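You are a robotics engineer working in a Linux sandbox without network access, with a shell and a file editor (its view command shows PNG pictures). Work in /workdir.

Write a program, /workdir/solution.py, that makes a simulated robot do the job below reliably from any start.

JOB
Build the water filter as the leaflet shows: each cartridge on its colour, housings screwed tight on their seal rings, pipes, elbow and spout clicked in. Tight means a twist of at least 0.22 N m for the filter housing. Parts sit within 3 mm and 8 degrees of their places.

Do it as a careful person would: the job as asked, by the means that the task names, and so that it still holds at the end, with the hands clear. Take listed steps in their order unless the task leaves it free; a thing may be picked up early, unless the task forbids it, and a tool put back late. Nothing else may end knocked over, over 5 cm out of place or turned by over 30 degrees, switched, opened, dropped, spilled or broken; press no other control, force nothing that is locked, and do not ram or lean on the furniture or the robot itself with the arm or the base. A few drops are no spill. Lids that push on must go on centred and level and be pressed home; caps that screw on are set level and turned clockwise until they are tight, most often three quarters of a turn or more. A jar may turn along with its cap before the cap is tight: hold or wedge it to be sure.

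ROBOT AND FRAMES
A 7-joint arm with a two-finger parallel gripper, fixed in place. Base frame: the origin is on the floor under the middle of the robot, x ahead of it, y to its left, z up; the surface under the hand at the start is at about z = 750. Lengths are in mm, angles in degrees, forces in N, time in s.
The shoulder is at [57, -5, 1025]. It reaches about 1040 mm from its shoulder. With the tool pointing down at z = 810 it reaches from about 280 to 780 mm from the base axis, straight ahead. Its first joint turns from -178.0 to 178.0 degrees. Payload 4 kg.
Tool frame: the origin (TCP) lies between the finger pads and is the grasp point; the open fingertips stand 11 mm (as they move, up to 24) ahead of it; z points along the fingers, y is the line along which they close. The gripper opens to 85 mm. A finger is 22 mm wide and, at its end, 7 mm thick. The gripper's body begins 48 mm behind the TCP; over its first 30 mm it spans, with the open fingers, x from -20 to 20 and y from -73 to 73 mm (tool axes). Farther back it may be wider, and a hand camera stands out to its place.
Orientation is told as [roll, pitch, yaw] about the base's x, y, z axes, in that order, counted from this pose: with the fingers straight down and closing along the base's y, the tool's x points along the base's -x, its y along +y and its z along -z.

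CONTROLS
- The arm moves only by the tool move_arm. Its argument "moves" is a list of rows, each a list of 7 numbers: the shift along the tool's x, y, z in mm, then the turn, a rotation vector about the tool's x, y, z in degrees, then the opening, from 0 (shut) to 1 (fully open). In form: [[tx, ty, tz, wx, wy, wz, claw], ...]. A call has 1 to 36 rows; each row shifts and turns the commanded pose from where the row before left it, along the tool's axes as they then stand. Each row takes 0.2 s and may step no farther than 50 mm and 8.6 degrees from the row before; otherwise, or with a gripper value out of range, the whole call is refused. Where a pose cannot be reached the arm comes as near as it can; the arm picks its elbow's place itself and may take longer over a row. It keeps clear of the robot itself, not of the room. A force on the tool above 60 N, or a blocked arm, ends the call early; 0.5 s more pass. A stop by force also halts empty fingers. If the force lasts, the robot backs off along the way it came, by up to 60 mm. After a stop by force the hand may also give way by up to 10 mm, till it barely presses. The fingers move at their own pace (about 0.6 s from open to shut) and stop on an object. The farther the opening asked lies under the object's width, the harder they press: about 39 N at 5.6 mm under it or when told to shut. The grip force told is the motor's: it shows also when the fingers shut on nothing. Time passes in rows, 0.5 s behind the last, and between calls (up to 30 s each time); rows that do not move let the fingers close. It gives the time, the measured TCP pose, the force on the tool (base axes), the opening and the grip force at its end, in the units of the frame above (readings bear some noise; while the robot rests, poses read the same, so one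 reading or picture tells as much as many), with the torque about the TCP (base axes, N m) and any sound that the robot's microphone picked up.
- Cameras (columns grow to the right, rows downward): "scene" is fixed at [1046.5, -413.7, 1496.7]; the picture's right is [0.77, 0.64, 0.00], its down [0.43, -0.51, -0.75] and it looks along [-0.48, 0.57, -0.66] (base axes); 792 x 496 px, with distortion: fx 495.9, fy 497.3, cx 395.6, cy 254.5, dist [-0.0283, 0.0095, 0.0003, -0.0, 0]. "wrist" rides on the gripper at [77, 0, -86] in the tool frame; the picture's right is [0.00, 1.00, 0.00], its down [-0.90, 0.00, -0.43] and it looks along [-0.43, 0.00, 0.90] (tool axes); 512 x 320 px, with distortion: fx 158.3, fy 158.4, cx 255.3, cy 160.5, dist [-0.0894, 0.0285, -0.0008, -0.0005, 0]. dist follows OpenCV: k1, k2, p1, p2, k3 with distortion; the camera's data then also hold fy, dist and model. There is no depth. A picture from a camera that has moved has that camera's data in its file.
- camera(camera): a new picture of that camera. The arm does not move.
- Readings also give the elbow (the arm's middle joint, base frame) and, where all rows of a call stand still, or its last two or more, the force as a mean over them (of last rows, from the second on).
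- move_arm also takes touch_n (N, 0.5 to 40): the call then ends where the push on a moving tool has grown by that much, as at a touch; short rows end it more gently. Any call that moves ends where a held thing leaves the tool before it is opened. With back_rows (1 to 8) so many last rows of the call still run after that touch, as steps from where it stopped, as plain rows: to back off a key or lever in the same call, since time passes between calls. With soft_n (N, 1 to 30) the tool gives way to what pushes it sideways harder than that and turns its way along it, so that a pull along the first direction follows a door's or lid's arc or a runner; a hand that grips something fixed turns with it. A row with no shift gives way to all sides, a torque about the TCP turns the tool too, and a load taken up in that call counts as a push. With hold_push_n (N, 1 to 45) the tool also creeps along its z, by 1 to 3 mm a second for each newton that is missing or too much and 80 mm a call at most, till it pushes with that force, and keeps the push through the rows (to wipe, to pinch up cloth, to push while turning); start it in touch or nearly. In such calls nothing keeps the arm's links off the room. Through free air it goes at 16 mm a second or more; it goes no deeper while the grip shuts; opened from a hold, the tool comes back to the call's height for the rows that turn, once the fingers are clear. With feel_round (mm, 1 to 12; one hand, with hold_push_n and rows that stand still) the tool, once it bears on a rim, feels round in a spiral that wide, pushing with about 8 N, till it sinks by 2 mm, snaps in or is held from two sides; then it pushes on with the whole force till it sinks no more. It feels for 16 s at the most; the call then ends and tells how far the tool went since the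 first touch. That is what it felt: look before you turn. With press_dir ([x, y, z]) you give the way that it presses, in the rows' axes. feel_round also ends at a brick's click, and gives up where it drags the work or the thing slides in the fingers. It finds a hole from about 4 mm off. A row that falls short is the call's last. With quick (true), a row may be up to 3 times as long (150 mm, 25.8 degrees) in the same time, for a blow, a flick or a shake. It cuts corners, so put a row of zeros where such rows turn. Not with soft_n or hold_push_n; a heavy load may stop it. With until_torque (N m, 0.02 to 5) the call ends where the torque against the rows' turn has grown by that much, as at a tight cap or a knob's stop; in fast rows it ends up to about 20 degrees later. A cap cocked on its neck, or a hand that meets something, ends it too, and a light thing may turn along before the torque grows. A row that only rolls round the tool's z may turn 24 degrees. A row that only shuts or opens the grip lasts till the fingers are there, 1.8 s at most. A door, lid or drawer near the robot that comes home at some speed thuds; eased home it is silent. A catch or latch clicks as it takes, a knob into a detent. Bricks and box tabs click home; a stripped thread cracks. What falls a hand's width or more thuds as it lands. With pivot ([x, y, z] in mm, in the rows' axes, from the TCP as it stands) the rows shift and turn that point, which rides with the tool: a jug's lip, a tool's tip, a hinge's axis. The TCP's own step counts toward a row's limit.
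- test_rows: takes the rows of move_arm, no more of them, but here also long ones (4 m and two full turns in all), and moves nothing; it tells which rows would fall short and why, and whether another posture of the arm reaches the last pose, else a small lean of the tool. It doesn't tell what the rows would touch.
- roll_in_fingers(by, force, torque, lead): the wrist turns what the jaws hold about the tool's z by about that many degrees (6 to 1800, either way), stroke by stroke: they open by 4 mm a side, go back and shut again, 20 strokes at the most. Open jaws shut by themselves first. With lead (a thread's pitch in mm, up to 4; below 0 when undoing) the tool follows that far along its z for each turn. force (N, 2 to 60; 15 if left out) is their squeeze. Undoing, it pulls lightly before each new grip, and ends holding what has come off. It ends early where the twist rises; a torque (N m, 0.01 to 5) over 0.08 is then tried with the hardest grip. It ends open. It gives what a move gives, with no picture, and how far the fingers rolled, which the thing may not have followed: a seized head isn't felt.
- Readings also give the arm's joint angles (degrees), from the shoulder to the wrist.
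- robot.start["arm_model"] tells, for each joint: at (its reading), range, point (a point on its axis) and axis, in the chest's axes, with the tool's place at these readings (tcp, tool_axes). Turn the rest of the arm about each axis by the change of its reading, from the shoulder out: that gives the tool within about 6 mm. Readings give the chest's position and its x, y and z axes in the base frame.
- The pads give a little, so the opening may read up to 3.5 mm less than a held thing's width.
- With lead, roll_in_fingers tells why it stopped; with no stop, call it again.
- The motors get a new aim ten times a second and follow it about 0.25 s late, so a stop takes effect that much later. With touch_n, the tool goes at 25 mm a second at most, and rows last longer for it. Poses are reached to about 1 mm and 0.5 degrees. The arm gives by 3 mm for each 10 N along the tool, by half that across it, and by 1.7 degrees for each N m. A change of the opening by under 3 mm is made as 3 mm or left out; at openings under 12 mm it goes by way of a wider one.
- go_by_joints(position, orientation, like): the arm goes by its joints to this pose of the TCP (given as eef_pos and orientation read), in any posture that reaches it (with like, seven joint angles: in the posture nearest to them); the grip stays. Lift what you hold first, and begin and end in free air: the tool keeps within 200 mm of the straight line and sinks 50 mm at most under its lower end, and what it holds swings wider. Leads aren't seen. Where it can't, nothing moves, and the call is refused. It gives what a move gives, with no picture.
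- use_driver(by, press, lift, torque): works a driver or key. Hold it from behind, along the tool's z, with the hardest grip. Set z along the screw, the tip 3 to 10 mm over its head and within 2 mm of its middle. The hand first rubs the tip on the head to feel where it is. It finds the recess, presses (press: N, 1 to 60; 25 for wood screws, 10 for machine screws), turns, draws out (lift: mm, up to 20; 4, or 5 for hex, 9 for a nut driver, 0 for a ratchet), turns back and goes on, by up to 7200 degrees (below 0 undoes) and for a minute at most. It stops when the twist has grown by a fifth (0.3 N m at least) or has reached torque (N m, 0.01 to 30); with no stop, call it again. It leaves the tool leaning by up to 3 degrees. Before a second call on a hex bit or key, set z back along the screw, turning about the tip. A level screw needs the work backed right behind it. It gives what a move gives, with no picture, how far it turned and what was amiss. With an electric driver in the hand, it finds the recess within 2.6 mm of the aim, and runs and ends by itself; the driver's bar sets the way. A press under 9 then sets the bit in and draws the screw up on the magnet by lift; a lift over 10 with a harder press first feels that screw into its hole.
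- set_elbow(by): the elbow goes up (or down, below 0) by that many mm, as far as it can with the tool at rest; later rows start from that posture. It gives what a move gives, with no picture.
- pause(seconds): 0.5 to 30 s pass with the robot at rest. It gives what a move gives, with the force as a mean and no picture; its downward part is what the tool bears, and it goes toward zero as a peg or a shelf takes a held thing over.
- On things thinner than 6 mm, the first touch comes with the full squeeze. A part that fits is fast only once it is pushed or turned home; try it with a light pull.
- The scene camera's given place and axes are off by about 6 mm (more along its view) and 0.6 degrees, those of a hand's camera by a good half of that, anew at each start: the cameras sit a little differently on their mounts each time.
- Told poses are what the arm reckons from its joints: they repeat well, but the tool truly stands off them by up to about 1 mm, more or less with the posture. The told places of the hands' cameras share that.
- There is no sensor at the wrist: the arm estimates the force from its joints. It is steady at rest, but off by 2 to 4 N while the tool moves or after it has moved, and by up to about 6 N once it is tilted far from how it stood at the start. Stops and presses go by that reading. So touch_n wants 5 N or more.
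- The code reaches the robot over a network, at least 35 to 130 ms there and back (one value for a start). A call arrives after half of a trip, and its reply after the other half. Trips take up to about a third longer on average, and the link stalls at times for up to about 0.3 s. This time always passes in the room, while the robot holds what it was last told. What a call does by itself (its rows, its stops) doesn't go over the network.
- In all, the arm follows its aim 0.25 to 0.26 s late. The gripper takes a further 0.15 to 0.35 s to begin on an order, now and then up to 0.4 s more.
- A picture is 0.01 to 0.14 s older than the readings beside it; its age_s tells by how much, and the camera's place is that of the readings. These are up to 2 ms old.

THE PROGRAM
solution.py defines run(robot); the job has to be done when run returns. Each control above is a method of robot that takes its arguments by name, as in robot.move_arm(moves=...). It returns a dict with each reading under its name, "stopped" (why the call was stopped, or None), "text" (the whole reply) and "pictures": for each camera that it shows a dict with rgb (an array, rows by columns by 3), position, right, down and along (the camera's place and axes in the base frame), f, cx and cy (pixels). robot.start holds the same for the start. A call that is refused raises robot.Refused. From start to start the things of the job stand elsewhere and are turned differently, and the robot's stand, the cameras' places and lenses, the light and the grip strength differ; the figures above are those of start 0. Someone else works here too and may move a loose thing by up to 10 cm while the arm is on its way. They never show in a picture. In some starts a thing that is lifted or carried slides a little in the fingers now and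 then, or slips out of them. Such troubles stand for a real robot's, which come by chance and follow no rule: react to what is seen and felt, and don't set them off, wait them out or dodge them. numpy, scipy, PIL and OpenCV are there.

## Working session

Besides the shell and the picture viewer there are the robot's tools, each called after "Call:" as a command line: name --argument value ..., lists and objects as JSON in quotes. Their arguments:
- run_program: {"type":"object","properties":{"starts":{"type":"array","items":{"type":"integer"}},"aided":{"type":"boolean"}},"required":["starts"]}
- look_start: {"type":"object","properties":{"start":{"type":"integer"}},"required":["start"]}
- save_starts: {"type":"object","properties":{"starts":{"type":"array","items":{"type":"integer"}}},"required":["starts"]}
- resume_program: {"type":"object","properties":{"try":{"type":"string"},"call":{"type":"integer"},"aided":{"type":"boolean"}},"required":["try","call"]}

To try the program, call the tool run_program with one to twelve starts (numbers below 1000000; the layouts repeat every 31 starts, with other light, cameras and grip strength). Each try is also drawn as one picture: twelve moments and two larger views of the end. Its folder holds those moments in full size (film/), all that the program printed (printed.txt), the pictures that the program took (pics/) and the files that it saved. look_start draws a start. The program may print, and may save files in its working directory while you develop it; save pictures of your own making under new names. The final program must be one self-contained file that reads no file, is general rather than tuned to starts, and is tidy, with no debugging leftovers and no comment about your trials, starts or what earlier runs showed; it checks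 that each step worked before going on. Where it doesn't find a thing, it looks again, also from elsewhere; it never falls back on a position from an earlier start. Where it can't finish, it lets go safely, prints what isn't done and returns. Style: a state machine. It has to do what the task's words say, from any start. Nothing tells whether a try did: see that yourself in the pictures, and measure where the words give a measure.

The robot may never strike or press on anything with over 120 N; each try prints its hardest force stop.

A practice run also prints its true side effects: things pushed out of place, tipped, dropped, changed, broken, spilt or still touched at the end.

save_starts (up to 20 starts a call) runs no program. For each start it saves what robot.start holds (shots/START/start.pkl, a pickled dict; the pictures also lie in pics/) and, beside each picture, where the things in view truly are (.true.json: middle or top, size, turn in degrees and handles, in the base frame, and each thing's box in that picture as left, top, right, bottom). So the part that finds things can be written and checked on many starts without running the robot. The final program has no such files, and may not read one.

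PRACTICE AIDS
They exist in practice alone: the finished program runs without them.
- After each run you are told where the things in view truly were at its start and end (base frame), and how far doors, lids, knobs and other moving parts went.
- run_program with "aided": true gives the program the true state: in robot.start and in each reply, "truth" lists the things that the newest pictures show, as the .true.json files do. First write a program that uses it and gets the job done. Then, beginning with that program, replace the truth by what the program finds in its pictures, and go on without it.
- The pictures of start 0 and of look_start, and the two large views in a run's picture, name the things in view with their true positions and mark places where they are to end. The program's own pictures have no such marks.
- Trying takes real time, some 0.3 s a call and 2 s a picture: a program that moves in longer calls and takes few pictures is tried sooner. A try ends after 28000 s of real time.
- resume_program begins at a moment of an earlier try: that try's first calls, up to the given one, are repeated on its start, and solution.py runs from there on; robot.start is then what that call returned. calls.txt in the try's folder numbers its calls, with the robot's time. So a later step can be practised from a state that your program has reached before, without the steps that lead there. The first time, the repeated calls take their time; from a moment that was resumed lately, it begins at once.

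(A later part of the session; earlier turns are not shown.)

Call:
run_program --starts '[415,416,417,418,419,420,421,422,423,424,425,426]'

```text
start 415: the program ran to its end; ended at 1297 s after 917 calls; force stops 0; side effects: none; picture: runs/040_start415/film.png
truly, at the start (base frame, mm): filter base middle [540.0, 324.0, 781.0], turned -45.0 degrees; seal ring middle [369.0, 286.0, 766.0], turned -45.0 degrees; sediment cartridge middle [326.0, 390.0, 805.0], turned 161.0 degrees; seal ring middle [436.0, 219.0, 766.0], turned -45.0 degrees; carbon cartridge middle [303.0, 502.0, 805.0], turned -174.0 degrees; seal ring middle [503.0, 152.0, 766.0], turned -45.0 degrees; mineral cartridge middle [169.0, 417.0, 805.0], turned -158.0 degrees; filter housing middle [704.0, 193.0, 818.0], turned 28.0 degrees; filter housing middle [716.0, 32.0, 818.0], turned 20.0 degrees; filter housing middle [536.0, 68.0, 818.0], turned 119.0 degrees; link pipe middle [368.0, 537.0, 774.0], turned 138.0 degrees; link pipe middle [374.0, 631.0, 771.0], turned 69.0 degrees; inlet elbow middle [236.0, 334.0, 765.0], turned 125.0 degrees; filter spout middle [847.0, 142.0, 764.0], turned -45.0 degrees; filter kit tray middle [498.0, 282.0, 770.0], turned -45.0 degrees
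truly, at the end (base frame, mm): filter base middle [539.0, 324.0, 781.0], turned -45.0 degrees; seal ring middle [615.0, 279.0, 793.0], turned -72.0 degrees; sediment cartridge middle [494.0, 398.0, 841.0], turned 145.0 degrees; seal ring middle [555.0, 340.0, 793.0], turned -52.0 degrees; carbon cartridge middle [556.0, 339.0, 841.0], turned 158.0 degrees; seal ring middle [493.0, 399.0, 793.0], turned -46.0 degrees; mineral cartridge middle [615.0, 279.0, 841.0], turned 168.0 degrees; filter housing middle [494.0, 399.0, 859.0], turned 45.0 degrees; filter housing middle [555.0, 339.0, 859.0], turned 41.0 degrees; filter housing middle [615.0, 279.0, 859.0], turned 130.0 degrees; link pipe middle [479.0, 324.0, 812.0], turned 135.0 degrees; link pipe middle [540.0, 264.0, 812.0], turned -45.0 degrees; inlet elbow middle [408.0, 394.0, 812.0], turned -44.0 degrees; filter spout middle [586.0, 185.0, 865.0], turned -46.0 degrees; filter kit tray middle [498.0, 282.0, 770.0], turned -45.0 degrees; filter leaflet middle [717.0, 471.0, 883.0], turned -46.0 degrees
PICK: a move ended early: out of reach
The water filter is built.

start 416: the program ran to its end; ended at 1309 s after 923 calls; force stops 0; side effects: none; picture: runs/040_start416/film.png
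truly, at the start (base frame, mm): filter base middle [497.0, 370.0, 781.0], turned -45.0 degrees; seal ring middle [325.0, 332.0, 766.0], turned -45.0 degrees; sediment cartridge middle [217.0, 404.0, 805.0], turned -168.0 degrees; seal ring middle [392.0, 265.0, 766.0], turned -45.0 degrees; carbon cartridge middle [274.0, 571.0, 805.0], turned -39.0 degrees; seal ring middle [460.0, 198.0, 766.0], turned -45.0 degrees; mineral cartridge middle [172.0, 476.0, 805.0], turned -45.0 degrees; filter housing middle [672.0, 187.0, 818.0], turned 115.0 degrees; filter housing middle [593.0, 17.0, 818.0], turned -51.0 degrees; filter housing middle [559.0, 146.0, 818.0], turned 62.0 degrees; link pipe middle [412.0, 654.0, 768.0], turned -5.0 degrees; link pipe middle [286.0, 472.0, 773.0], turned -62.0 degrees; inlet elbow middle [272.0, 655.0, 767.0], turned 21.0 degrees; filter spout middle [538.0, 45.0, 761.0], turned -11.0 degrees; filter kit tray middle [455.0, 327.0, 770.0], turned -45.0 degrees
truly, at the end (base frame, mm): filter base middle [498.0, 371.0, 781.0], turned -45.0 degrees; seal ring middle [513.0, 386.0, 793.0], turned -56.0 degrees; sediment cartridge middle [453.0, 447.0, 841.0], turned 168.0 degrees; seal ring middle [574.0, 327.0, 793.0], turned -60.0 degrees; carbon cartridge middle [514.0, 387.0, 841.0], turned -72.0 degrees; seal ring middle [453.0, 446.0, 793.0], turned -18.0 degrees; mineral cartridge middle [574.0, 327.0, 841.0], turned -87.0 degrees; filter housing middle [574.0, 326.0, 859.0], turned 115.0 degrees; filter housing middle [453.0, 446.0, 859.0], turned -17.0 degrees; filter housing middle [513.0, 386.0, 859.0], turned 85.0 degrees; link pipe middle [498.0, 311.0, 812.0], turned -45.0 degrees; link pipe middle [438.0, 371.0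, 812.0], turned -45.0 degrees; inlet elbow middle [367.0, 442.0, 812.0], turned -45.0 degrees; filter spout middle [546.0, 231.0, 865.0], turned -44.0 degrees; filter kit tray middle [455.0, 328.0, 770.0], turned -45.0 degrees; filter leaflet middle [713.0, 499.0, 883.0], turned -39.0 degrees
The water filter is built.

start 417: the program ran to its end; ended at 1491 s after 999 calls; force stops 0; side effects: none; picture: runs/040_start417/film.png
truly, at the start (base frame, mm): filter base middle [568.0, 370.0, 781.0], turned -45.0 degrees; seal ring middle [396.0, 332.0, 766.0], turned -45.0 degrees; sediment cartridge middle [334.0, 559.0, 805.0], turned -149.0 degrees; seal ring middle [463.0, 265.0, 766.0], turned -45.0 degrees; carbon cartridge middle [285.0, 518.0, 805.0], turned -75.0 degrees; seal ring middle [530.0, 198.0, 766.0], turned -45.0 degrees; mineral cartridge middle [243.0, 476.0, 805.0], turned -45.0 degrees; filter housing middle [781.0, 206.0, 818.0], turned -46.0 degrees; filter housing middle [692.0, 146.0, 818.0], turned -33.0 degrees; filter housing middle [615.0, 58.0, 818.0], turned 73.0 degrees; link pipe middle [424.0, 602.0, 773.0], turned -148.0 degrees; link pipe middle [290.0, 346.0, 767.0], turned 12.0 degrees; inlet elbow middle [126.0, 537.0, 758.0], turned -99.0 degrees; filter spout middle [844.0, 151.0, 764.0], turned -87.0 degrees; filter kit tray middle [525.0, 327.0, 770.0], turned -45.0 degrees
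truly, at the end (base frame, mm): filter base middle [566.0, 370.0, 781.0], turned -45.0 degrees; seal ring middle [582.0, 384.0, 793.0], turned -62.0 degrees; sediment cartridge middle [521.0, 445.0, 841.0], turned -162.0 degrees; seal ring middle [643.0, 324.0, 793.0], turned -67.0 degrees; carbon cartridge middle [582.0, 386.0, 841.0], turned -108.0 degrees; seal ring middle [522.0, 445.0, 793.0], turned -36.0 degrees; mineral cartridge middle [642.0, 325.0, 841.0], turned -83.0 degrees; filter housing middle [642.0, 325.0, 859.0], turned -42.0 degrees; filter housing middle [522.0, 445.0, 859.0], turned -3.0 degrees; filter housing middle [582.0, 385.0, 859.0], turned 97.0 degrees; link pipe middle [506.0, 370.0, 811.0], turned 135.0 degrees; link pipe middle [567.0, 310.0, 811.0], turned -45.0 degrees; inlet elbow middle [436.0, 441.0, 812.0], turned -46.0 degrees; filter spout middle [614.0, 231.0, 865.0], turned -45.0 degrees; filter kit tray middle [525.0, 327.0, 770.0], turned -45.0 degrees; filter leaflet middle [764.0, 534.0, 883.0], turned -49.0 degrees
The water filter is built.

start 418: the program ran to its end; ended at 1251 s after 817 calls; force stops 0; side effects: none; picture: runs/040_start418/film.png
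truly, at the start (base frame, mm): filter base middle [532.0, 334.0, 781.0], turned -45.0 degrees; seal ring middle [361.0, 297.0, 766.0], turned -45.0 degrees; sediment cartridge middle [248.0, 346.0, 805.0], turned -69.0 degrees; seal ring middle [428.0, 230.0, 766.0], turned -45.0 degrees; carbon cartridge middle [330.0, 355.0, 805.0], turned 133.0 degrees; seal ring middle [495.0, 163.0, 766.0], turned -45.0 degrees; mineral cartridge middle [176.0, 469.0, 805.0], turned 124.0 degrees; filter housing middle [850.0, 307.0, 813.0], turned -44.0 degrees; filter housing middle [667.0, 1.0, 818.0], turned 78.0 degrees; filter housing middle [680.0, 138.0, 818.0], turned 43.0 degrees; link pipe middle [389.0, 544.0, 775.0], turned -126.0 degrees; link pipe middle [330.0, 438.0, 773.0], turned 1.0 degrees; inlet elbow middle [85.0, 422.0, 757.0], turned 101.0 degrees; filter spout middle [527.0, 90.0, 767.0], turned -135.0 degrees; filter kit tray middle [490.0, 292.0, 770.0], turned -45.0 degrees
truly, at the end (base frame, mm): filter base middle [531.0, 335.0, 781.0], turned -45.0 degrees; seal ring middle [607.0, 290.0, 793.0], turned -56.0 degrees; sediment cartridge middle [486.0, 411.0, 841.0], turned -83.0 degrees; carbon cartridge middle [547.0, 351.0, 841.0], turned 106.0 degrees; seal ring middle [486.0, 410.0, 793.0], turned -67.0 degrees; mineral cartridge middle [606.0, 291.0, 841.0], turned 83.0 degrees; filter housing middle [607.0, 290.0, 859.0], turned -55.0 degrees; filter housing middle [547.0, 350.0, 859.0], turned 98.0 degrees; filter housing middle [487.0, 410.0, 859.0], turned 74.0 degrees; link pipe middle [532.0, 275.0, 812.0], turned 135.0 degrees; link pipe middle [471.0, 335.0, 811.0], turned -45.0 degrees; inlet elbow middle [401.0, 406.0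, 811.0], turned -45.0 degrees; filter spout middle [579.0, 195.0, 865.0], turned -44.0 degrees; filter kit tray middle [490.0, 292.0, 770.0], turned -45.0 degrees; filter leaflet middle [652.0, 523.0, 883.0], turned -46.0 degrees
The water filter is built.

start 419: the program ran to its end; ended at 1438 s after 971 calls; force stops 0; side effects: none; picture: runs/040_start419/film.png
truly, at the start (base frame, mm): filter base middle [639.0, 299.0, 781.0], turned -45.0 degrees; seal ring middle [467.0, 262.0, 766.0], turned -45.0 degrees; sediment cartridge middle [445.0, 344.0, 805.0], turned 47.0 degrees; seal ring middle [534.0, 194.0, 766.0], turned -45.0 degrees; carbon cartridge middle [406.0, 485.0, 805.0], turned 131.0 degrees; seal ring middle [601.0, 127.0, 766.0], turned -45.0 degrees; mineral cartridge middle [359.0, 323.0, 805.0], turned 130.0 degrees; filter housing middle [796.0, 132.0, 818.0], turned 165.0 degrees; filter housing middle [735.0, -54.0, 818.0], turned 30.0 degrees; filter housing middle [709.0, 66.0, 818.0], turned -112.0 degrees; link pipe middle [571.0, 588.0, 768.0], turned 3.0 degrees; link pipe middle [264.0, 350.0, 771.0], turned 41.0 degrees; inlet elbow middle [364.0, 569.0, 765.0], turned 93.0 degrees; filter spout middle [899.0, 76.0, 763.0], turned -102.0 degrees; filter kit tray middle [596.0, 257.0, 770.0], turned -45.0 degrees
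truly, at the end (base frame, mm): filter base middle [636.0, 299.0, 781.0], turned -45.0 degrees; seal ring middle [712.0, 255.0, 793.0], turned -98.0 degrees; sediment cartridge middle [591.0, 375.0, 841.0], turned 30.0 degrees; seal ring middle [651.0, 315.0, 793.0], turned -71.0 degrees; carbon cartridge middle [651.0, 316.0, 841.0], turned 112.0 degrees; seal ring middle [592.0, 376.0, 793.0], turned -61.0 degrees; mineral cartridge middle [711.0, 255.0, 841.0], turned 103.0 degrees; filter housing middle [712.0, 255.0, 859.0], turned 168.0 degrees; filter housing middle [652.0, 315.0, 859.0], turned 63.0 degrees; filter housing middle [592.0, 375.0, 859.0], turned -100.0 degrees; link pipe middle [637.0, 240.0, 811.0], turned -45.0 degrees; link pipe middle [576.0, 300.0, 812.0], turned -45.0 degrees; inlet elbow middle [506.0, 370.0, 811.0], turned -45.0 degrees; filter spout middle [683.0, 160.0, 865.0], turned -45.0 degrees; filter kit tray middle [595.0, 257.0, 770.0], turned -45.0 degrees; filter leaflet middle [820.0, 450.0, 883.0], turned -45.0 degrees
CARRY: the seal ring slipped out of the fingers
The water filter is built.

start 420: the program ran to its end; ended at 1347 s after 893 calls; force stops 0; side effects: none; picture: runs/040_start420/film.png
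truly, at the start (base frame, mm): filter base middle [639.0, 228.0, 781.0], turned -45.0 degrees; seal ring middle [467.0, 191.0, 766.0], turned -45.0 degrees; sediment cartridge middle [384.0, 278.0, 805.0], turned -45.0 degrees; seal ring middle [534.0, 124.0, 766.0], turned -45.0 degrees; carbon cartridge middle [302.0, 336.0, 805.0], turned 170.0 degrees; seal ring middle [601.0, 57.0, 766.0], turned -45.0 degrees; mineral cartridge middle [415.0, 330.0, 805.0], turned 50.0 degrees; filter housing middle [822.0, 94.0, 818.0], turned -45.0 degrees; filter housing middle [780.0, 5.0, 818.0], turned 141.0 degrees; filter housing middle [728.0, -96.0, 818.0], turned 51.0 degrees; link pipe middle [505.0, 474.0, 773.0], turned -40.0 degrees; link pipe middle [368.0, 178.0, 771.0], turned 61.0 degrees; inlet elbow middle [332.0, 454.0, 763.0], turned 167.0 degrees; filter spout middle [904.0, -10.0, 762.0], turned -91.0 degrees; filter kit tray middle [596.0, 186.0, 770.0], turned -45.0 degrees
truly, at the end (base frame, mm): filter base middle [637.0, 228.0, 781.0], turned -45.0 degrees; seal ring middle [712.0, 184.0, 793.0], turned -69.0 degrees; sediment cartridge middle [591.0, 304.0, 841.0], turned -49.0 degrees; seal ring middle [652.0, 244.0, 793.0], turned -54.0 degrees; carbon cartridge middle [652.0, 244.0, 841.0], turned 136.0 degrees; seal ring middle [592.0, 304.0, 793.0], turned -58.0 degrees; mineral cartridge middle [711.0, 184.0, 841.0], turned 16.0 degrees; filter housing middle [712.0, 184.0, 859.0], turned -42.0 degrees; filter housing middle [652.0, 244.0, 859.0], turned 147.0 degrees; filter housing middle [592.0, 304.0, 859.0], turned 85.0 degrees; link pipe middle [577.0, 229.0, 812.0], turned -45.0 degrees; link pipe middle [637.0, 169.0,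 812.0], turned 135.0 degrees; inlet elbow middle [506.0, 300.0, 811.0], turned -45.0 degrees; filter spout middle [684.0, 90.0, 865.0], turned -45.0 degrees; filter kit tray middle [596.0, 186.0, 770.0], turned -45.0 degrees; filter leaflet middle [833.0, 389.0, 883.0], turned -55.0 degrees
The water filter is built.

start 421: the program ran to its end; ended at 1359 s after 975 calls; force stops 0; side effects: none; picture: runs/040_start421/film.png
truly, at the start (base frame, mm): filter base middle [472.0, 311.0, 781.0], turned -46.0 degrees; seal ring middle [299.0, 277.0, 766.0], turned -46.0 degrees; sediment cartridge middle [196.0, 383.0, 805.0], turned -92.0 degrees; seal ring middle [365.0, 209.0, 766.0], turned -46.0 degrees; carbon cartridge middle [218.0, 461.0, 805.0], turned -20.0 degrees; seal ring middle [431.0, 140.0, 766.0], turned -46.0 degrees; mineral cartridge middle [105.0, 438.0, 805.0], turned 0.0 degrees; filter housing middle [671.0, 188.0, 818.0], turned 44.0 degrees; filter housing middle [605.0, 25.0, 818.0], turned 43.0 degrees; filter housing middle [498.0, 29.0, 818.0], turned 27.0 degrees; link pipe middle [385.0, 504.0, 773.0], turned 81.0 degrees; link pipe middle [298.0, 449.0, 775.0], turned -141.0 degrees; inlet elbow middle [278.0, 572.0, 763.0], turned 138.0 degrees; filter spout middle [744.0, 100.0, 766.0], turned -44.0 degrees; filter kit tray middle [428.0, 270.0, 770.0], turned -46.0 degrees
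truly, at the end (base frame, mm): filter base middle [472.0, 313.0, 781.0], turned -46.0 degrees; seal ring middle [487.0, 327.0, 793.0], turned -62.0 degrees; sediment cartridge middle [429.0, 388.0, 841.0], turned -126.0 degrees; seal ring middle [547.0, 267.0, 793.0], turned -59.0 degrees; carbon cartridge middle [487.0, 327.0, 841.0], turned -51.0 degrees; seal ring middle [428.0, 388.0, 793.0], turned -25.0 degrees; mineral cartridge middle [547.0, 266.0, 841.0], turned -48.0 degrees; filter housing middle [488.0, 328.0, 859.0], turned 70.0 degrees; filter housing middle [547.0, 267.0, 859.0], turned 36.0 degrees; filter housing middle [429.0, 389.0, 859.0], turned 64.0 degrees; link pipe middle [471.0, 253.0, 812.0], turned 134.0 degrees; link pipe middle [412.0, 314.0, 811.0], turned 134.0 degrees; inlet elbow middle [343.0, 386.0, 811.0], turned -47.0 degrees; filter spout middle [517.0, 174.0, 865.0], turned -47.0 degrees; filter kit tray middle [428.0, 270.0, 770.0], turned -46.0 degrees; filter leaflet middle [660.0, 503.0, 883.0], turned -57.0 degrees
The water filter is built.

start 422: the program ran to its end; ended at 1380 s after 962 calls; force stops 0; side effects: none; picture: runs/040_start422/film.png
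truly, at the start (base frame, mm): filter base middle [532.0, 264.0, 781.0], turned -45.0 degrees; seal ring middle [361.0, 226.0, 766.0], turned -45.0 degrees; sediment cartridge middle [269.0, 257.0, 805.0], turned -6.0 degrees; seal ring middle [428.0, 159.0, 766.0], turned -45.0 degrees; carbon cartridge middle [302.0, 395.0, 805.0], turned 44.0 degrees; seal ring middle [495.0, 92.0, 766.0], turned -45.0 degrees; mineral cartridge middle [296.0, 482.0, 805.0], turned 48.0 degrees; filter housing middle [680.0, 126.0, 818.0], turned 123.0 degrees; filter housing middle [568.0, -29.0, 818.0], turned 116.0 degrees; filter housing middle [655.0, -64.0, 818.0], turned -113.0 degrees; link pipe middle [449.0, 462.0, 773.0], turned -27.0 degrees; link pipe middle [163.0, 426.0, 771.0], turned 7.0 degrees; inlet elbow middle [200.0, 522.0, 758.0], turned 10.0 degrees; filter spout middle [853.0, 111.0, 763.0], turned -155.0 degrees; filter kit tray middle [490.0, 221.0, 770.0], turned -45.0 degrees; filter leaflet middle [642.0, 486.0, 883.0], turned -50.0 degrees
truly, at the end (base frame, mm): filter base middle [533.0, 264.0, 781.0], turned -45.0 degrees; seal ring middle [549.0, 279.0, 793.0], turned -75.0 degrees; sediment cartridge middle [489.0, 339.0, 841.0], turned -19.0 degrees; seal ring middle [608.0, 218.0, 793.0], turned -57.0 degrees; carbon cartridge middle [550.0, 279.0, 841.0], turned 19.0 degrees; seal ring middle [489.0, 339.0, 793.0], turned -70.0 degrees; mineral cartridge middle [610.0, 218.0, 841.0], turned -5.0 degrees; filter housing middle [549.0, 279.0, 859.0], turned 136.0 degrees; filter housing middle [489.0, 339.0, 859.0], turned 161.0 degrees; filter housing middle [609.0, 219.0, 859.0], turned -97.0 degrees; link pipe middle [474.0,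 264.0, 812.0], turned -45.0 degrees; link pipe middle [534.0, 204.0, 812.0], turned -45.0 degrees; inlet elbow middle [403.0, 335.0, 811.0], turned -45.0 degrees; filter spout middle [581.0, 125.0, 865.0], turned -45.0 degrees; filter kit tray middle [490.0, 221.0, 770.0], turned -45.0 degrees; filter leaflet middle [560.0, 550.0, 883.0], turned -52.0 degrees
The water filter is built.

start 423: the program ran to its end; ended at 1412 s after 998 calls; force stops 0; side effects: none; picture: runs/040_start423/film.png
truly, at the start (base frame, mm): filter base middle [518.0, 343.0, 781.0], turned -45.0 degrees; seal ring middle [346.0, 306.0, 766.0], turned -45.0 degrees; sediment cartridge middle [214.0, 463.0, 805.0], turned 138.0 degrees; seal ring middle [413.0, 239.0, 766.0], turned -45.0 degrees; carbon cartridge middle [281.0, 394.0, 805.0], turned -56.0 degrees; seal ring middle [480.0, 172.0, 766.0], turned -45.0 degrees; mineral cartridge middle [320.0, 456.0, 805.0], turned 17.0 degrees; filter housing middle [862.0, 305.0, 813.0], turned 136.0 degrees; filter housing middle [567.0, 124.0, 818.0], turned 126.0 degrees; filter housing middle [619.0, 43.0, 818.0], turned 114.0 degrees; link pipe middle [398.0, 542.0, 775.0], turned -45.0 degrees; link pipe middle [203.0, 550.0, 771.0], turned -100.0 degrees; inlet elbow middle [300.0, 659.0, 763.0], turned -145.0 degrees; filter spout middle [702.0, 68.0, 763.0], turned -110.0 degrees; filter kit tray middle [476.0, 301.0, 770.0], turned -45.0 degrees
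truly, at the end (base frame, mm): filter base middle [518.0, 344.0, 781.0], turned -45.0 degrees; seal ring middle [535.0, 359.0, 793.0], turned -69.0 degrees; sediment cartridge middle [475.0, 419.0, 841.0], turned 118.0 degrees; seal ring middle [474.0, 420.0, 793.0], turned -21.0 degrees; carbon cartridge middle [535.0, 359.0, 841.0], turned -81.0 degrees; seal ring middle [593.0, 299.0, 793.0], turned -56.0 degrees; mineral cartridge middle [594.0, 299.0, 841.0], turned -9.0 degrees; filter housing middle [594.0, 299.0, 859.0], turned 141.0 degrees; filter housing middle [534.0, 359.0, 859.0], turned 122.0 degrees; filter housing middle [474.0, 420.0, 859.0], turned 148.0 degrees; link pipe middle [459.0, 345.0, 812.0], turned -45.0 degrees; link pipe middle [518.0, 284.0, 812.0], turned 135.0 degrees; inlet elbow middle [389.0, 416.0, 812.0], turned -47.0 degrees; filter spout middle [565.0, 206.0, 865.0], turned -45.0 degrees; filter kit tray middle [476.0, 301.0, 770.0], turned -45.0 degrees; filter leaflet middle [657.0, 547.0, 883.0], turned -52.0 degrees
PICK: the fingers closed to 0 mm, not on the elbow
The water filter is built.

start 424: the program ran to its end; ended at 1614 s after 1056 calls; force stops 0; side effects: none; picture: runs/040_start424/film.png
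truly, at the start (base frame, mm): filter base middle [568.0, 370.0, 781.0], turned -45.0 degrees; seal ring middle [396.0, 332.0, 766.0], turned -45.0 degrees; sediment cartridge middle [376.0, 468.0, 805.0], turned 124.0 degrees; seal ring middle [463.0, 265.0, 766.0], turned -45.0 degrees; carbon cartridge middle [415.0, 613.0, 805.0], turned -36.0 degrees; seal ring middle [530.0, 198.0, 766.0], turned -45.0 degrees; mineral cartridge middle [267.0, 498.0, 805.0], turned 53.0 degrees; filter housing middle [764.0, 260.0, 818.0], turned 69.0 degrees; filter housing middle [752.0, 95.0, 818.0], turned -101.0 degrees; filter housing middle [633.0, 132.0, 818.0], turned 9.0 degrees; link pipe middle [398.0, 535.0, 774.0], turned -65.0 degrees; link pipe middle [329.0, 341.0, 773.0], turned -144.0 degrees; inlet elbow middle [298.0, 382.0, 763.0], turned -39.0 degrees; filter spout middle [863.0, 117.0, 762.0], turned 84.0 degrees; filter kit tray middle [525.0, 327.0, 770.0], turned -45.0 degrees
truly, at the end (base frame, mm): filter base middle [568.0, 368.0, 781.0], turned -45.0 degrees; seal ring middle [523.0, 443.0, 793.0], turned -69.0 degrees; sediment cartridge middle [524.0, 443.0, 841.0], turned 121.0 degrees; seal ring middle [584.0, 384.0, 793.0], turned -62.0 degrees; carbon cartridge middle [585.0, 383.0, 841.0], turned -67.0 degrees; seal ring middle [644.0, 324.0, 793.0], turned -51.0 degrees; mineral cartridge middle [645.0, 323.0, 841.0], turned 12.0 degrees; filter housing middle [644.0, 323.0, 859.0], turned 69.0 degrees; filter housing middle [584.0, 384.0, 859.0], turned -80.0 degrees; filter housing middle [524.0, 444.0, 859.0], turned 32.0 degrees; link pipe middle [569.0, 308.0, 812.0], turned -45.0 degrees; link pipe middle [509.0, 368.0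, 811.0], turned 135.0 degrees; inlet elbow middle [438.0, 439.0, 811.0], turned -46.0 degrees; filter spout middle [616.0, 229.0, 865.0], turned -46.0 degrees; filter kit tray middle [526.0, 327.0, 770.0], turned -45.0 degrees; filter leaflet middle [714.0, 580.0, 883.0], turned -39.0 degrees
The water filter is built.

start 425: the program ran to its end; ended at 1618 s after 1032 calls; force stops 0; side effects: none; picture: runs/040_start425/film.png
truly, at the start (base frame, mm): filter base middle [639.0, 370.0, 781.0], turned -45.0 degrees; seal ring middle [467.0, 332.0, 766.0], turned -45.0 degrees; sediment cartridge middle [438.0, 581.0, 805.0], turned -86.0 degrees; seal ring middle [534.0, 265.0, 766.0], turned -45.0 degrees; carbon cartridge middle [407.0, 512.0, 805.0], turned -176.0 degrees; seal ring middle [601.0, 198.0, 766.0], turned -45.0 degrees; mineral cartridge middle [267.0, 480.0, 805.0], turned 169.0 degrees; filter housing middle [839.0, 202.0, 818.0], turned -163.0 degrees; filter housing middle [700.0, 51.0, 818.0], turned -9.0 degrees; filter housing middle [747.0, 151.0, 818.0], turned -118.0 degrees; link pipe middle [547.0, 551.0, 773.0], turned 70.0 degrees; link pipe middle [456.0, 463.0, 773.0], turned 89.0 degrees; inlet elbow middle [296.0, 376.0, 758.0], turned -57.0 degrees; filter spout middle [924.0, 241.0, 767.0], turned -141.0 degrees; filter kit tray middle [596.0, 327.0, 770.0], turned -45.0 degrees
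truly, at the end (base frame, mm): filter base middle [638.0, 367.0, 781.0], turned -45.0 degrees; seal ring middle [712.0, 322.0, 793.0], turned 22.0 degrees; sediment cartridge middle [594.0, 442.0, 841.0], turned -94.0 degrees; seal ring middle [653.0, 381.0, 793.0], turned -111.0 degrees; carbon cartridge middle [654.0, 382.0, 841.0], turned 155.0 degrees; seal ring middle [593.0, 443.0, 793.0], turned -29.0 degrees; mineral cartridge middle [713.0, 321.0, 841.0], turned 145.0 degrees; filter housing middle [713.0, 322.0, 859.0], turned -151.0 degrees; filter housing middle [594.0, 443.0, 859.0], turned 24.0 degrees; filter housing middle [653.0, 382.0, 859.0], turned -100.0 degrees; link pipe middle [638.0, 307.0, 812.0], turned 135.0 degrees; link pipe middle [578.0, 367.0, 811.0], turned 135.0 degrees; inlet elbow middle [508.0, 439.0, 812.0], turned -45.0 degrees; filter spout middle [684.0, 228.0, 865.0], turned -46.0 degrees; filter kit tray middle [596.0, 327.0, 770.0], turned -45.0 degrees; filter leaflet middle [769.0, 572.0, 883.0], turned -47.0 degrees
The water filter is built.

start 426: the program ran to its end; ended at 1692 s after 1151 calls; force stops 0; side effects: none; picture: runs/040_start426/film.png
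truly, at the start (base frame, mm): filter base middle [532.0, 334.0, 781.0], turned -45.0 degrees; seal ring middle [361.0, 297.0, 766.0], turned -45.0 degrees; sediment cartridge middle [266.0, 365.0, 805.0], turned 140.0 degrees; seal ring middle [428.0, 230.0, 766.0], turned -45.0 degrees; carbon cartridge middle [214.0, 401.0, 805.0], turned 154.0 degrees; seal ring middle [495.0, 163.0, 766.0], turned -45.0 degrees; mineral cartridge middle [161.0, 452.0, 805.0], turned -119.0 degrees; filter housing middle [716.0, 200.0, 818.0], turned -45.0 degrees; filter housing middle [581.0, 123.0, 818.0], turned -117.0 degrees; filter housing middle [588.0, 16.0, 818.0], turned -128.0 degrees; link pipe middle [424.0, 500.0, 773.0], turned 171.0 degrees; link pipe middle [270.0, 454.0, 773.0], turned -151.0 degrees; inlet elbow middle [175.0, 530.0, 758.0], turned 148.0 degrees; filter spout middle [743.0, 119.0, 763.0], turned 18.0 degrees
truly, at the end (base frame, mm): filter base middle [533.0, 334.0, 781.0], turned -45.0 degrees; seal ring middle [608.0, 289.0, 793.0], turned -67.0 degrees; sediment cartridge middle [489.0, 409.0, 841.0], turned 87.0 degrees; seal ring middle [548.0, 350.0, 793.0], turned -52.0 degrees; carbon cartridge middle [549.0, 349.0, 841.0], turned 121.0 degrees; seal ring middle [487.0, 409.0, 793.0], turned -23.0 degrees; mineral cartridge middle [609.0, 289.0, 841.0], turned -163.0 degrees; filter housing middle [609.0, 289.0, 859.0], turned -32.0 degrees; filter housing middle [549.0, 349.0, 859.0], turned -107.0 degrees; filter housing middle [489.0, 410.0, 859.0], turned -86.0 degrees; link pipe middle [533.0, 274.0, 811.0], turned 135.0 degrees; link pipe middle [473.0, 334.0, 812.0], turned -45.0 degrees; inlet elbow middle [403.0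, 405.0, 811.0], turned -44.0 degrees; filter spout middle [580.0, 196.0, 865.0], turned -47.0 degrees; filter kit tray middle [490.0, 292.0, 770.0], turned -45.0 degrees
PRESS: the spout has been tried too often
Not done: spout
```

```bash
cd /workdir; ls runs/040_start426 runs/040_start426/film | head -40; tail -n 260 runs/040_start426/calls.txt | cut -c1-200 | awk 'NR<=6'; wc -l runs/040_start426/calls.txt
```

```text
runs/040_start426:
calls.txt
film
film.png
pics
printed.txt
solution.py

runs/040_start426/film:
00_0s.png
01_45s.png
02_101s.png
03_175s.png
04_278s.png
05_429s.png
06_588s.png
07_806s.png
08_993s.png
09_1224s.png
10_1430s.png
11_1692s.png
892 1342.0 s move_arm
893 1343.0 s move_arm
894 1347.0 s move_arm
895 1348.4 s move_arm
896 1350.6 s move_arm
897 1351.7 s pause
1151 runs/040_start426/calls.txt
```

View /workdir/runs/040_start418/film.png

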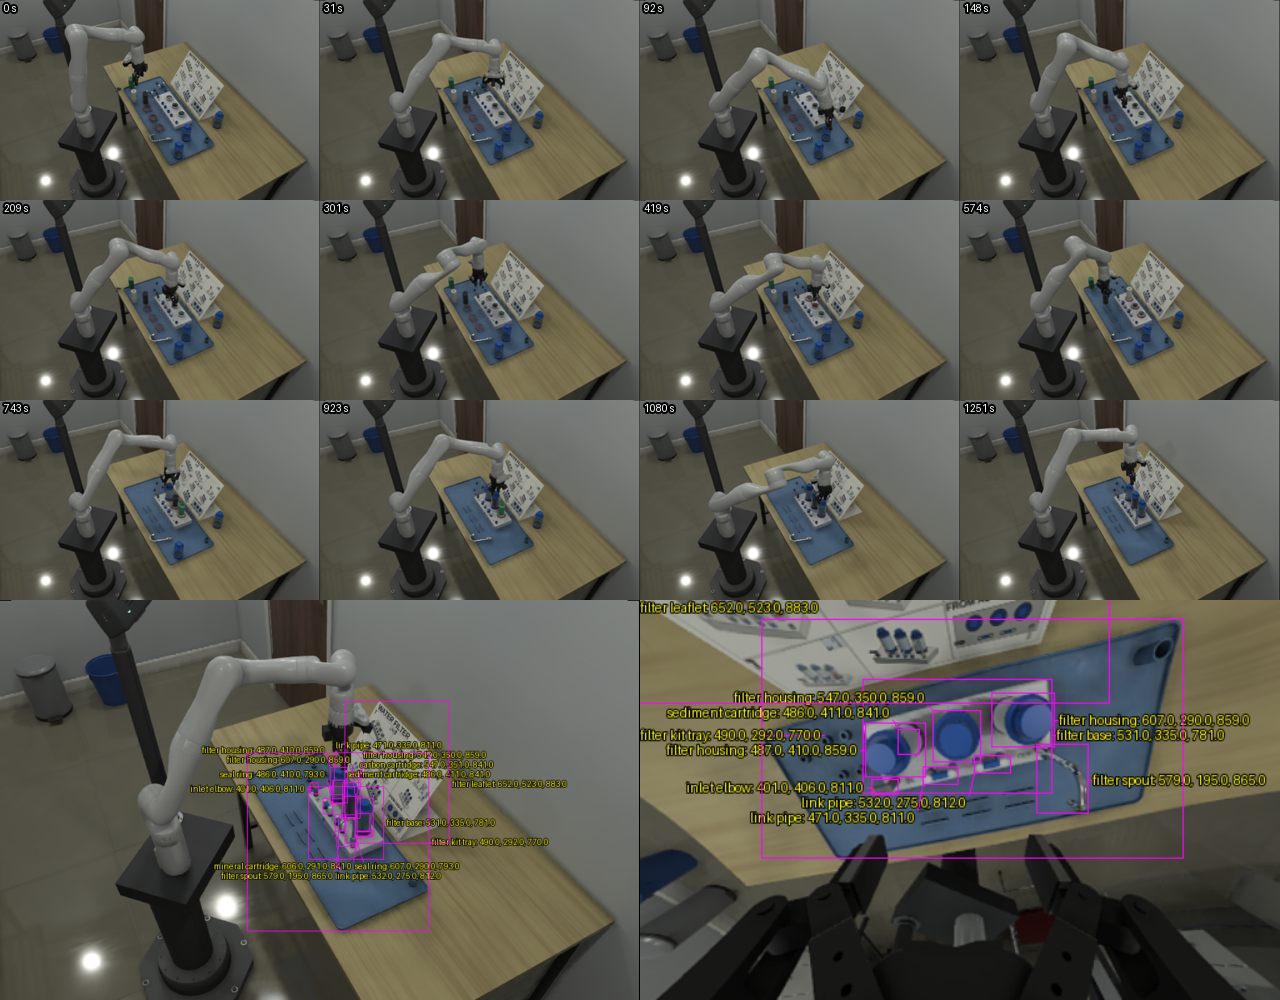

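View /workdir/runs/040_start426/film.png

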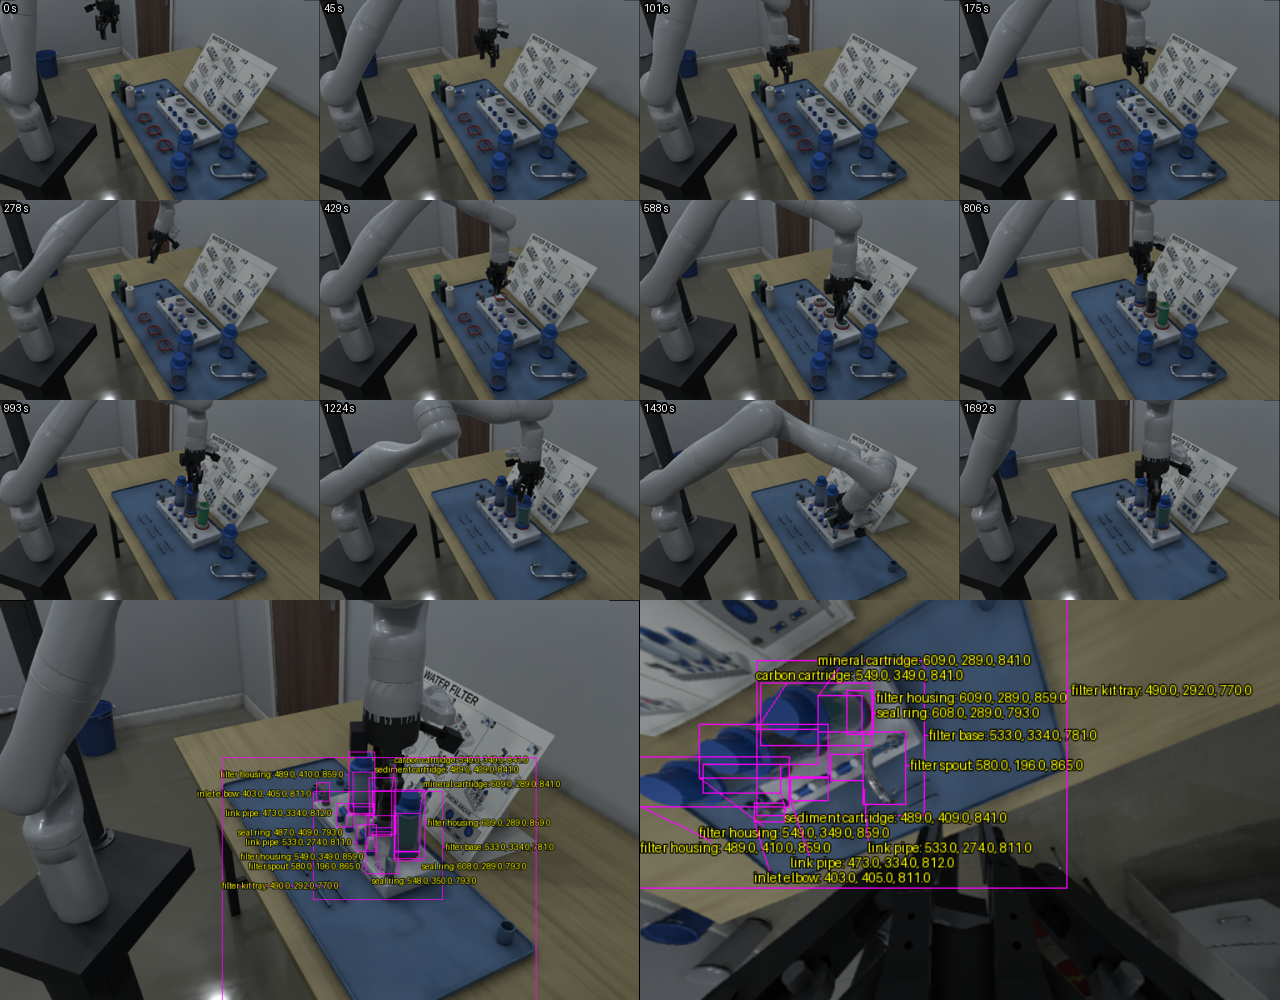

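```bash
cd /workdir; awk '{c=substr($4,1,1); if(c=="c") printf "C(%d|%d) ",$1,$2; else printf "%s",c}' runs/040_start426/calls.txt | tail -c 900; echo; ls runs/040_start426/pics | tail -6; ls runs/040_start426/pics/*.png | wc -l; cat $(ls runs/040_start426/pics/*.json | tail -1) | head -c 700; echo; grep -n -A12 "^SPOUTS" src/g_kinds.py; ls runs/040_start418/pics/*.png | wc -l;  awk '$4=="camera"{n++; printf "%d:%d ",n,$2}' runs/040_start418/calls.txt | cut -c300-900
```

```text
|1105) mpC(757|1108) mmpC(761|1112) mpC(764|1115) mmmpC(769|1121) mmmmmpC(776|1130) mmpC(780|1136) mmpC(784|1141) mpC(787|1144) mpmmmmmmmmmmpC(801|1165) mpC(804|1168) mmmpmmmmmmmmmmmmmmmmmmmmmmmmmmpC(836|1241) mpC(839|1245) mmpC(843|1249) mpC(846|1253) mmmmpC(852|1272) mmmmmpC(859|1282) mmmpC(864|1295) mpC(867|1298) mpmmmmmmmmmmmmpC(883|1316) mmpC(887|1325) mmmmmmmmmpC(898|1351) mpC(901|1358) mmpC(905|1365) mpC(908|1369) mpC(911|1373) mpC(914|1375) pC(916|1378) mpC(919|1381) mmmmmpmmmmmmmmmmmmmmmmpC(943|1415) mmpC(947|1420) mmmmmpmmmmmmmmmmmmmmmmmpC(972|1454) mmpC(976|1459) mmmmmpmmmmmmmmmmmmmmmmmpC(1001|1492) mmpC(1005|1497) mmmmmpmmmmmmmmmmmmmmmmmpC(1030|1531) mmpC(1034|1536) mmmmmpmmmmmmmmmmmmmmmmmpC(1059|1569) mmpC(1063|1574) mmmmmpmmmmmmmmmmmmmmmmmpC(1088|1608) mmpC(1092|1613) mmmmmpmmmmmmmmmmmmmmmmpC(1116|1644) mmpC(1120|1650) mmmmmpmmmmmmmmmmmmmmmmmpC(1145|1683) mmpC(1149|1688) mm
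973_wrist.json
973_wrist.png
975_wrist.json
975_wrist.png
978_wrist.json
978_wrist.png
166
{"position": [667.4, 138.7, 1075.2], "right": [0.3394, -0.9406, -0.0028], "down": [-0.8478, -0.3072, 0.4323], "along": [-0.4075, -0.1444, -0.9017], "f": 158.3, "cx": 255.3, "cy": 160.5, "fy": 158.4, "dist": [-0.0894, 0.0285, -0.0008, -0.0005, 0], "model": "radial", "age_s": 0.044}
123:SPOUTS = Kind('spout', SPOUT, 1, turns(1), [Rest(turn(Y, 92.4), 360), Rest(turn(Y, -92.4), 360), Rest(UPRIGHT, 360)],
124-              [grasp for depth, cost in ((4.5, 1.6), (6.5, 0.6), (8.5, 0), (11, 0))
125-               for grasp in pinches(90, 18, (20,), BOTH_WAYS, (depth,), cost=cost)]
126-              + pinches(90, 10, (60,), BOTH_WAYS, DEPTHS, play=14, cost=0.5)
127-              + pinches(90, 10, (80,), BOTH_WAYS, DEPTHS, play=14, cost=1)
128-              + pinches(0, 10, (80, 100), BOTH_WAYS, play=14, cost=1),
129-              [grasp._replace(width=0)
130-               for closing in range(0, 180, 30) for grasp in pinches(closing, 10, (43,), BOTH_WAYS, play=14)],
131-              [Handle((0, 0, 25), Z, 18)] + [Handle((0, 0, z), Z, 10) for z in (60, 90)]
132-              + [Handle(np.add(a, b) / 2, unit(np.subtract(b, a)), width, cost=width / 2.5)
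133-                 for a, b, width in zip(HOOK, HOOK[1:], (13, 14, 10, 17, 16, 11))],
134-              swivels=True)
135-RINGS = Kind('seal ring', RING, 3, turns(24), [Rest(UPRIGHT, 1, RAIL_TOP)],
142
48:359 49:362 50:375 51:379 52:386 53:389 54:402 55:411 56:419 57:423 58:434 59:438 60:444 61:448 62:460 63:468 64:478 65:480 66:492 67:496 68:503 69:506 70:512 71:521 72:530 73:533 74:552 75:555 76:560 77:564 78:570 79:579 80:588 81:591 82:609 83:612 84:618 85:621 86:628 87:637 88:648 89:651 90:669 91:672 92:677 93:680 94:685 95:694 96:700 97:706 98:708 99:723 100:726 101:799 102:802 103:808 104:811 105:816 106:825 107:832 108:838 109:840 110:857 111:860 112:934 113:937 114:942 115:945 116:950 117:959 118:965 119:971 120:973 121:992 122:1011 123:1031 124:1034 125:1112 126:1115 127:1121 128:112
```

```bash
cd /workdir; for r in runs/03[1578]_start*; do [ -f $r/log.txt ] && awk -v r=$(basename $r) '/ PRESS .*spout/{p=1; print r, "before:", last} /atseat/{last=$0; if(p){print "    after:", $0; p=0}}' $r/log.txt; done | cut -c1-120 | head -40; echo; for r in runs/03[1578]_start*; do [ -f $r/log.txt ] && awk '/ CHECK .*spout|INSPECT/{p=1} / (SWIVEL|PRESS|NEXT_STEP|SURVEY) /{p=0} /atseat/{if(p) l=l" "$6; } END{print l}' $r/log.txt; done | tr '\n' '|' | cut -c1-1500
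```

```text
031_start218 before: 974|1600  atseat 0.54/241 [-0.3 0.1 4.5 0.4 -1.4 -141.1]
    after: 998|1644  atseat 0.48/267 [-0.1 -0.1 5.3 0.6 -0.1 -139.4]
035_start272 before: 974|1435  atseat 0.60/230 [0.1 -0.1 5.7 1.9 -2.0 75.7]
    after: 999|1468  atseat 0.68/181 [-0.4 -0.4 -0.4 1.3 -1.3 78.8]
037_start275 before: 865|1296  atseat 0.53/207 [0.1 -0.0 5.6 1.3 -2.2 111.9]
    after: 888|1334  atseat 0.68/228 [-0.1 -0.2 1.7 -1.0 -0.6 93.5]
037_start278 before: 875|1315  atseat 0.55/208 [-0.3 -0.0 6.2 1.4 -2.8 75.4]
    after: 899|1348  atseat 0.66/204 [0.1 -0.3 -1.8 0.3 -0.3 75.1]

 4.5 5.3 -0.8 3.4 0.9 -0.7 0.7| -0.2 -2.4 1.8 0.5 1.2| 4.4 -0.0 0.3 0.9| -0.5 0.6 0.8 1.1| -0.7 0.3 0.2 -0.0| -0.9 0.0 -0.4 0.4 1.7| 0.2 0.8 0.3 1.6| 0.6 0.8 0.9 2.1| 2.6 0.2 0.9 -0.1| 1.5 0.6 2.3 0.3 1.2| 1.3 -0.1 0.7 -0.2| -0.9 0.8 1.3 1.2| 0.7 8.7 -0.1 -0.3 -0.4 0.9| -1.4 -2.6 0.1 0.3 0.9||| 0.2 0.7 2.1 4.4 0.7 2.0| 6.4 -0.6 0.4 1.1| 6.9 0.1 1.0 -1.6| 1.4 0.1 1.2 2.5| 0.4 0.7 0.1 1.3|| 5.7 -0.4 0.5 -0.1 0.5| 8.7 0.7 0.4 1.1| 0.1 0.9 0.4| 0.2 1.6 0.5 1.4| 5.6 1.7 -0.4 1.2 1.2|| -0.8 0.4 0.5 1.8| 6.2 -1.8 -0.1 0.9 0.5| 0.0 1.0 0.5 2.2| 2.6 -1.3 2.6 0.4 0.2| 0.2 1.7 -1.4 0.2 1.3| 0.7 0.5 1.0 0.9| -0.3 -0.6 0.8 0.3| 0.1 1.5 0.3 -1.6| -0.5 0.7 0.8 0.9| -0.1 -0.3 0.4 0.7| 0.8 1.5 0.6 0.3 1.4| -0.8 -0.3 0.5 1.2| -0.7 0.3 -0.0 -0.1 1.3|| -0.3 -1.0 0.4 1.2| 0.5 3.3 6.7 1.9 1.0 1.0| 2.1| 5.3 3.4|||
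```

```bash
cd /workdir; for r in 031_start218 035_start272 037_start275 037_start278; do awk '/ PRESS .*spout/{p=1} /CHECK/{p=0} p' runs/$r/log.txt | grep -E "move|paus" | sed -n 6,19p | sed -E 's/.*p \[([^]]*)\] F \[([^]]*)\].* w ([0-9.]+).*/\1 | \2 | \3/' > /tmp/$r.txt; done; paste /tmp/031_start218.txt /tmp/035_start272.txt /tmp/037_start275.txt /tmp/037_start278.txt | cut -c1-200; grep -n -A12 "^SPOUT =" src/c_parts.py; ls runs/040_start426/pics | grep png | sort -n | tail -24 | tr '\n' ' '; python3 - <<'EOF'
import cv2,glob,numpy as np
def pics(r): return sorted(glob.glob(f'/workdir/runs/{r}/pics/*wrist.png'),key=lambda p:int(p.split('/')[-1].split('_')[0]))
a=pics('040_start426'); b=pics('040_start418')
ims=[cv2.imread(p) for p in (a[-20],a[-19],a[-16],a[-2])]+[cv2.imread(b[k]) for k in (96,97)]
ims=[cv2.convertScaleAbs(i,alpha=1.5) for i in ims]
cv2.imwrite('/workdir/dev/z.png',cv2.resize(np.vstack([np.hstack(ims[k:k+2]) for k in (0,2,4)]),None,fx=1.3,fy=1.3))
EOF
```

```text
583.5 485.0 868.7 | 1.7 -0.1 -1.1 | 10.0	708.3 153.9 870.7 | -0.7 1.1 -0.2 | 10.1	551.2 225.4 869.8 | 1.3 1.1 1.7 | 9.9	609.0 96.3 870.5 | 2.9 1.5 1.8 | 9.9
583.5 485.4 870.4 | 1.4 -0.4 -2.3 | 10.0	708.4 154.0 870.8 | -1.3 -0.3 0.1 | 10.1	551.7 226.0 870.1 | -0.7 -1.5 3.1 | 9.9	609.4 95.9 870.6 | 1.2 -1.2 2.8 | 9.9
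583.7 485.7 869.6 | 0.6 -1.0 -0.4 | 10.0	708.9 154.3 871.1 | 0.7 0.5 -0.4 | 10.1	552.4 228.5 869.1 | 0.5 0.7 1.5 | 9.9	611.1 96.9 870.5 | 2.8 1.4 -0.6 | 9.9
583.6 485.8 869.6 | -0.7 -1.9 3.0 | 10.0	709.1 154.4 871.1 | -1.7 -0.8 3.7 | 10.1	552.4 228.5 869.1 | -0.5 0.1 4.9 | 9.9	611.0 96.9 870.4 | 1.5 1.3 3.9 | 9.9
582.9 485.6 869.6 | 1.4 -1.2 6.1 | 10.0	708.7 154.3 871.0 | -1.4 -0.2 7.0 | 10.1	552.3 227.6 868.9 | -0.8 0.7 8.8 | 9.9	611.2 97.0 870.1 | -1.1 0.3 9.8 | 9.9
582.7 485.4 868.8 | 1.1 -1.4 9.2 | 10.0	708.0 154.3 870.5 | -1.9 0.2 10.1 | 10.1	552.0 227.6 868.5 | -0.2 -0.1 13.2 | 9.9	610.7 96.7 869.8 | 1.3 0.8 10.3 | 9.9
582.8 485.6 868.1 | 1.1 -0.3 11.7 | 10.0	707.9 154.2 869.9 | -2.9 -0.1 13.0 | 10.1	551.9 227.4 864.1 | 1.4 1.3 12.1 | 9.9	610.4 96.6 868.7 | 0.3 0.3 15.1 | 9.9
583.1 485.8 864.5 | 1.6 -0.0 13.6 | 10.0	708.4 154.2 866.3 | 1.8 1.1 10.1 | 10.1	552.4 227.9 864.2 | 0.3 -0.0 4.9 | 9.9	610.2 96.5 865.2 | 4.2 1.9 15.1 | 9.9
583.7 485.6 864.4 | 2.2 -0.2 3.2 | 10.0	708.9 154.5 866.1 | -1.0 0.1 7.1 | 10.1	552.3 228.3 864.3 | 0.6 0.0 3.9 | 9.9	611.0 96.8 865.3 | 2.4 1.8 7.3 | 9.9
583.8 485.4 864.4 | 2.9 0.7 1.4 | 10.0	709.0 154.5 866.1 | 0.9 0.5 2.8 | 10.1	552.3 227.5 863.5 | 1.2 -0.1 2.2 | 23.6	611.1 96.8 865.3 | 3.3 1.9 4.4 | 9.9
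583.0 484.2 862.5 | 2.4 0.9 0.9 | 24.3	709.0 154.6 866.1 | 1.5 0.6 1.6 | 10.1	552.1 227.4 867.7 | 1.0 -0.1 -0.1 | 23.6	609.8 96.6 863.8 | 2.5 1.0 1.7 | 23.7
583.2 484.6 868.2 | 2.2 0.3 1.0 | 24.3	708.3 154.5 863.8 | 0.4 1.8 0.6 | 23.8	543.2 206.0 906.8 | 1.9 0.2 0.9 | 23.6	609.0 96.3 868.3 | 2.2 0.9 -1.1 | 23.7
544.7 491.2 890.3 | 1.3 0.1 0.6 | 24.3	708.2 154.4 869.8 | 0.1 0.9 -1.3 | 23.8		589.1 85.7 907.7 | 1.6 1.1 1.1 | 23.7
	687.8 143.8 908.2 | 0.9 1.3 -0.8 | 23.8		
44:SPOUT = Shape([post(0, 12, STEM_RADIUS, CHROME), post(12, 33, 8.9, CHROME), post(33, 39, 8.4, CHROME),
45-               post(39, 42, 6.4, CHROME), post(42, 118, 4.8, CHROME)]
46-              + [Rod(start, end, 4.8, CHROME) for start, end in zip(HOOK, HOOK[1:])])
47-SPOUT_FEET = np.array([(0, 0, 13, 10), (*HOOK[1], 4.8), (*HOOK[-2], 4.8)])  # middles and radii of what it lies on
48-RING = Shape([post(0.4, 4.6, 29, RED, 24.3)])
49-SEDIMENT, CARBON = Shape([post(0, 100, 19.2, PALE, 4.6)]), Shape([post(0, 100, 19.2, BLACK)])
50-MINERAL = Shape([post(low, high, 19.2, colour, 4.6)
51-                 for low, high, colour in ((8, 91, GREEN), (99, 100, GREEN), (0, 8, CLEAR), (91, 99, CLEAR))])
52-HOUSING = Shape([post(0, 8, 27.6, BLUE, 24.5), post(8, 99.5, 26.8, CLEAR, 24.5), post(99.5, 103.5, 27.4, BLUE),
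53-                 post(103.5, 127, 16.9, BLUE)])
54-
55-
956_wrist.png 960_wrist.png 964_wrist.png 967_wrist.png 970_wrist.png 973_wrist.png 975_wrist.png 978_wrist.png 1002_wrist.png 1006_wrist.png 1032_wrist.png 1036_wrist.png 1061_wrist.png 1065_wrist.png 1091_wrist.png 1095_wrist.png 1120_wrist.png 1124_wrist.png 1150_wrist.png 1154_wrist.png 1178_wrist.png 1182_wrist.png 1208_wrist.png 1212_wrist.png 
```

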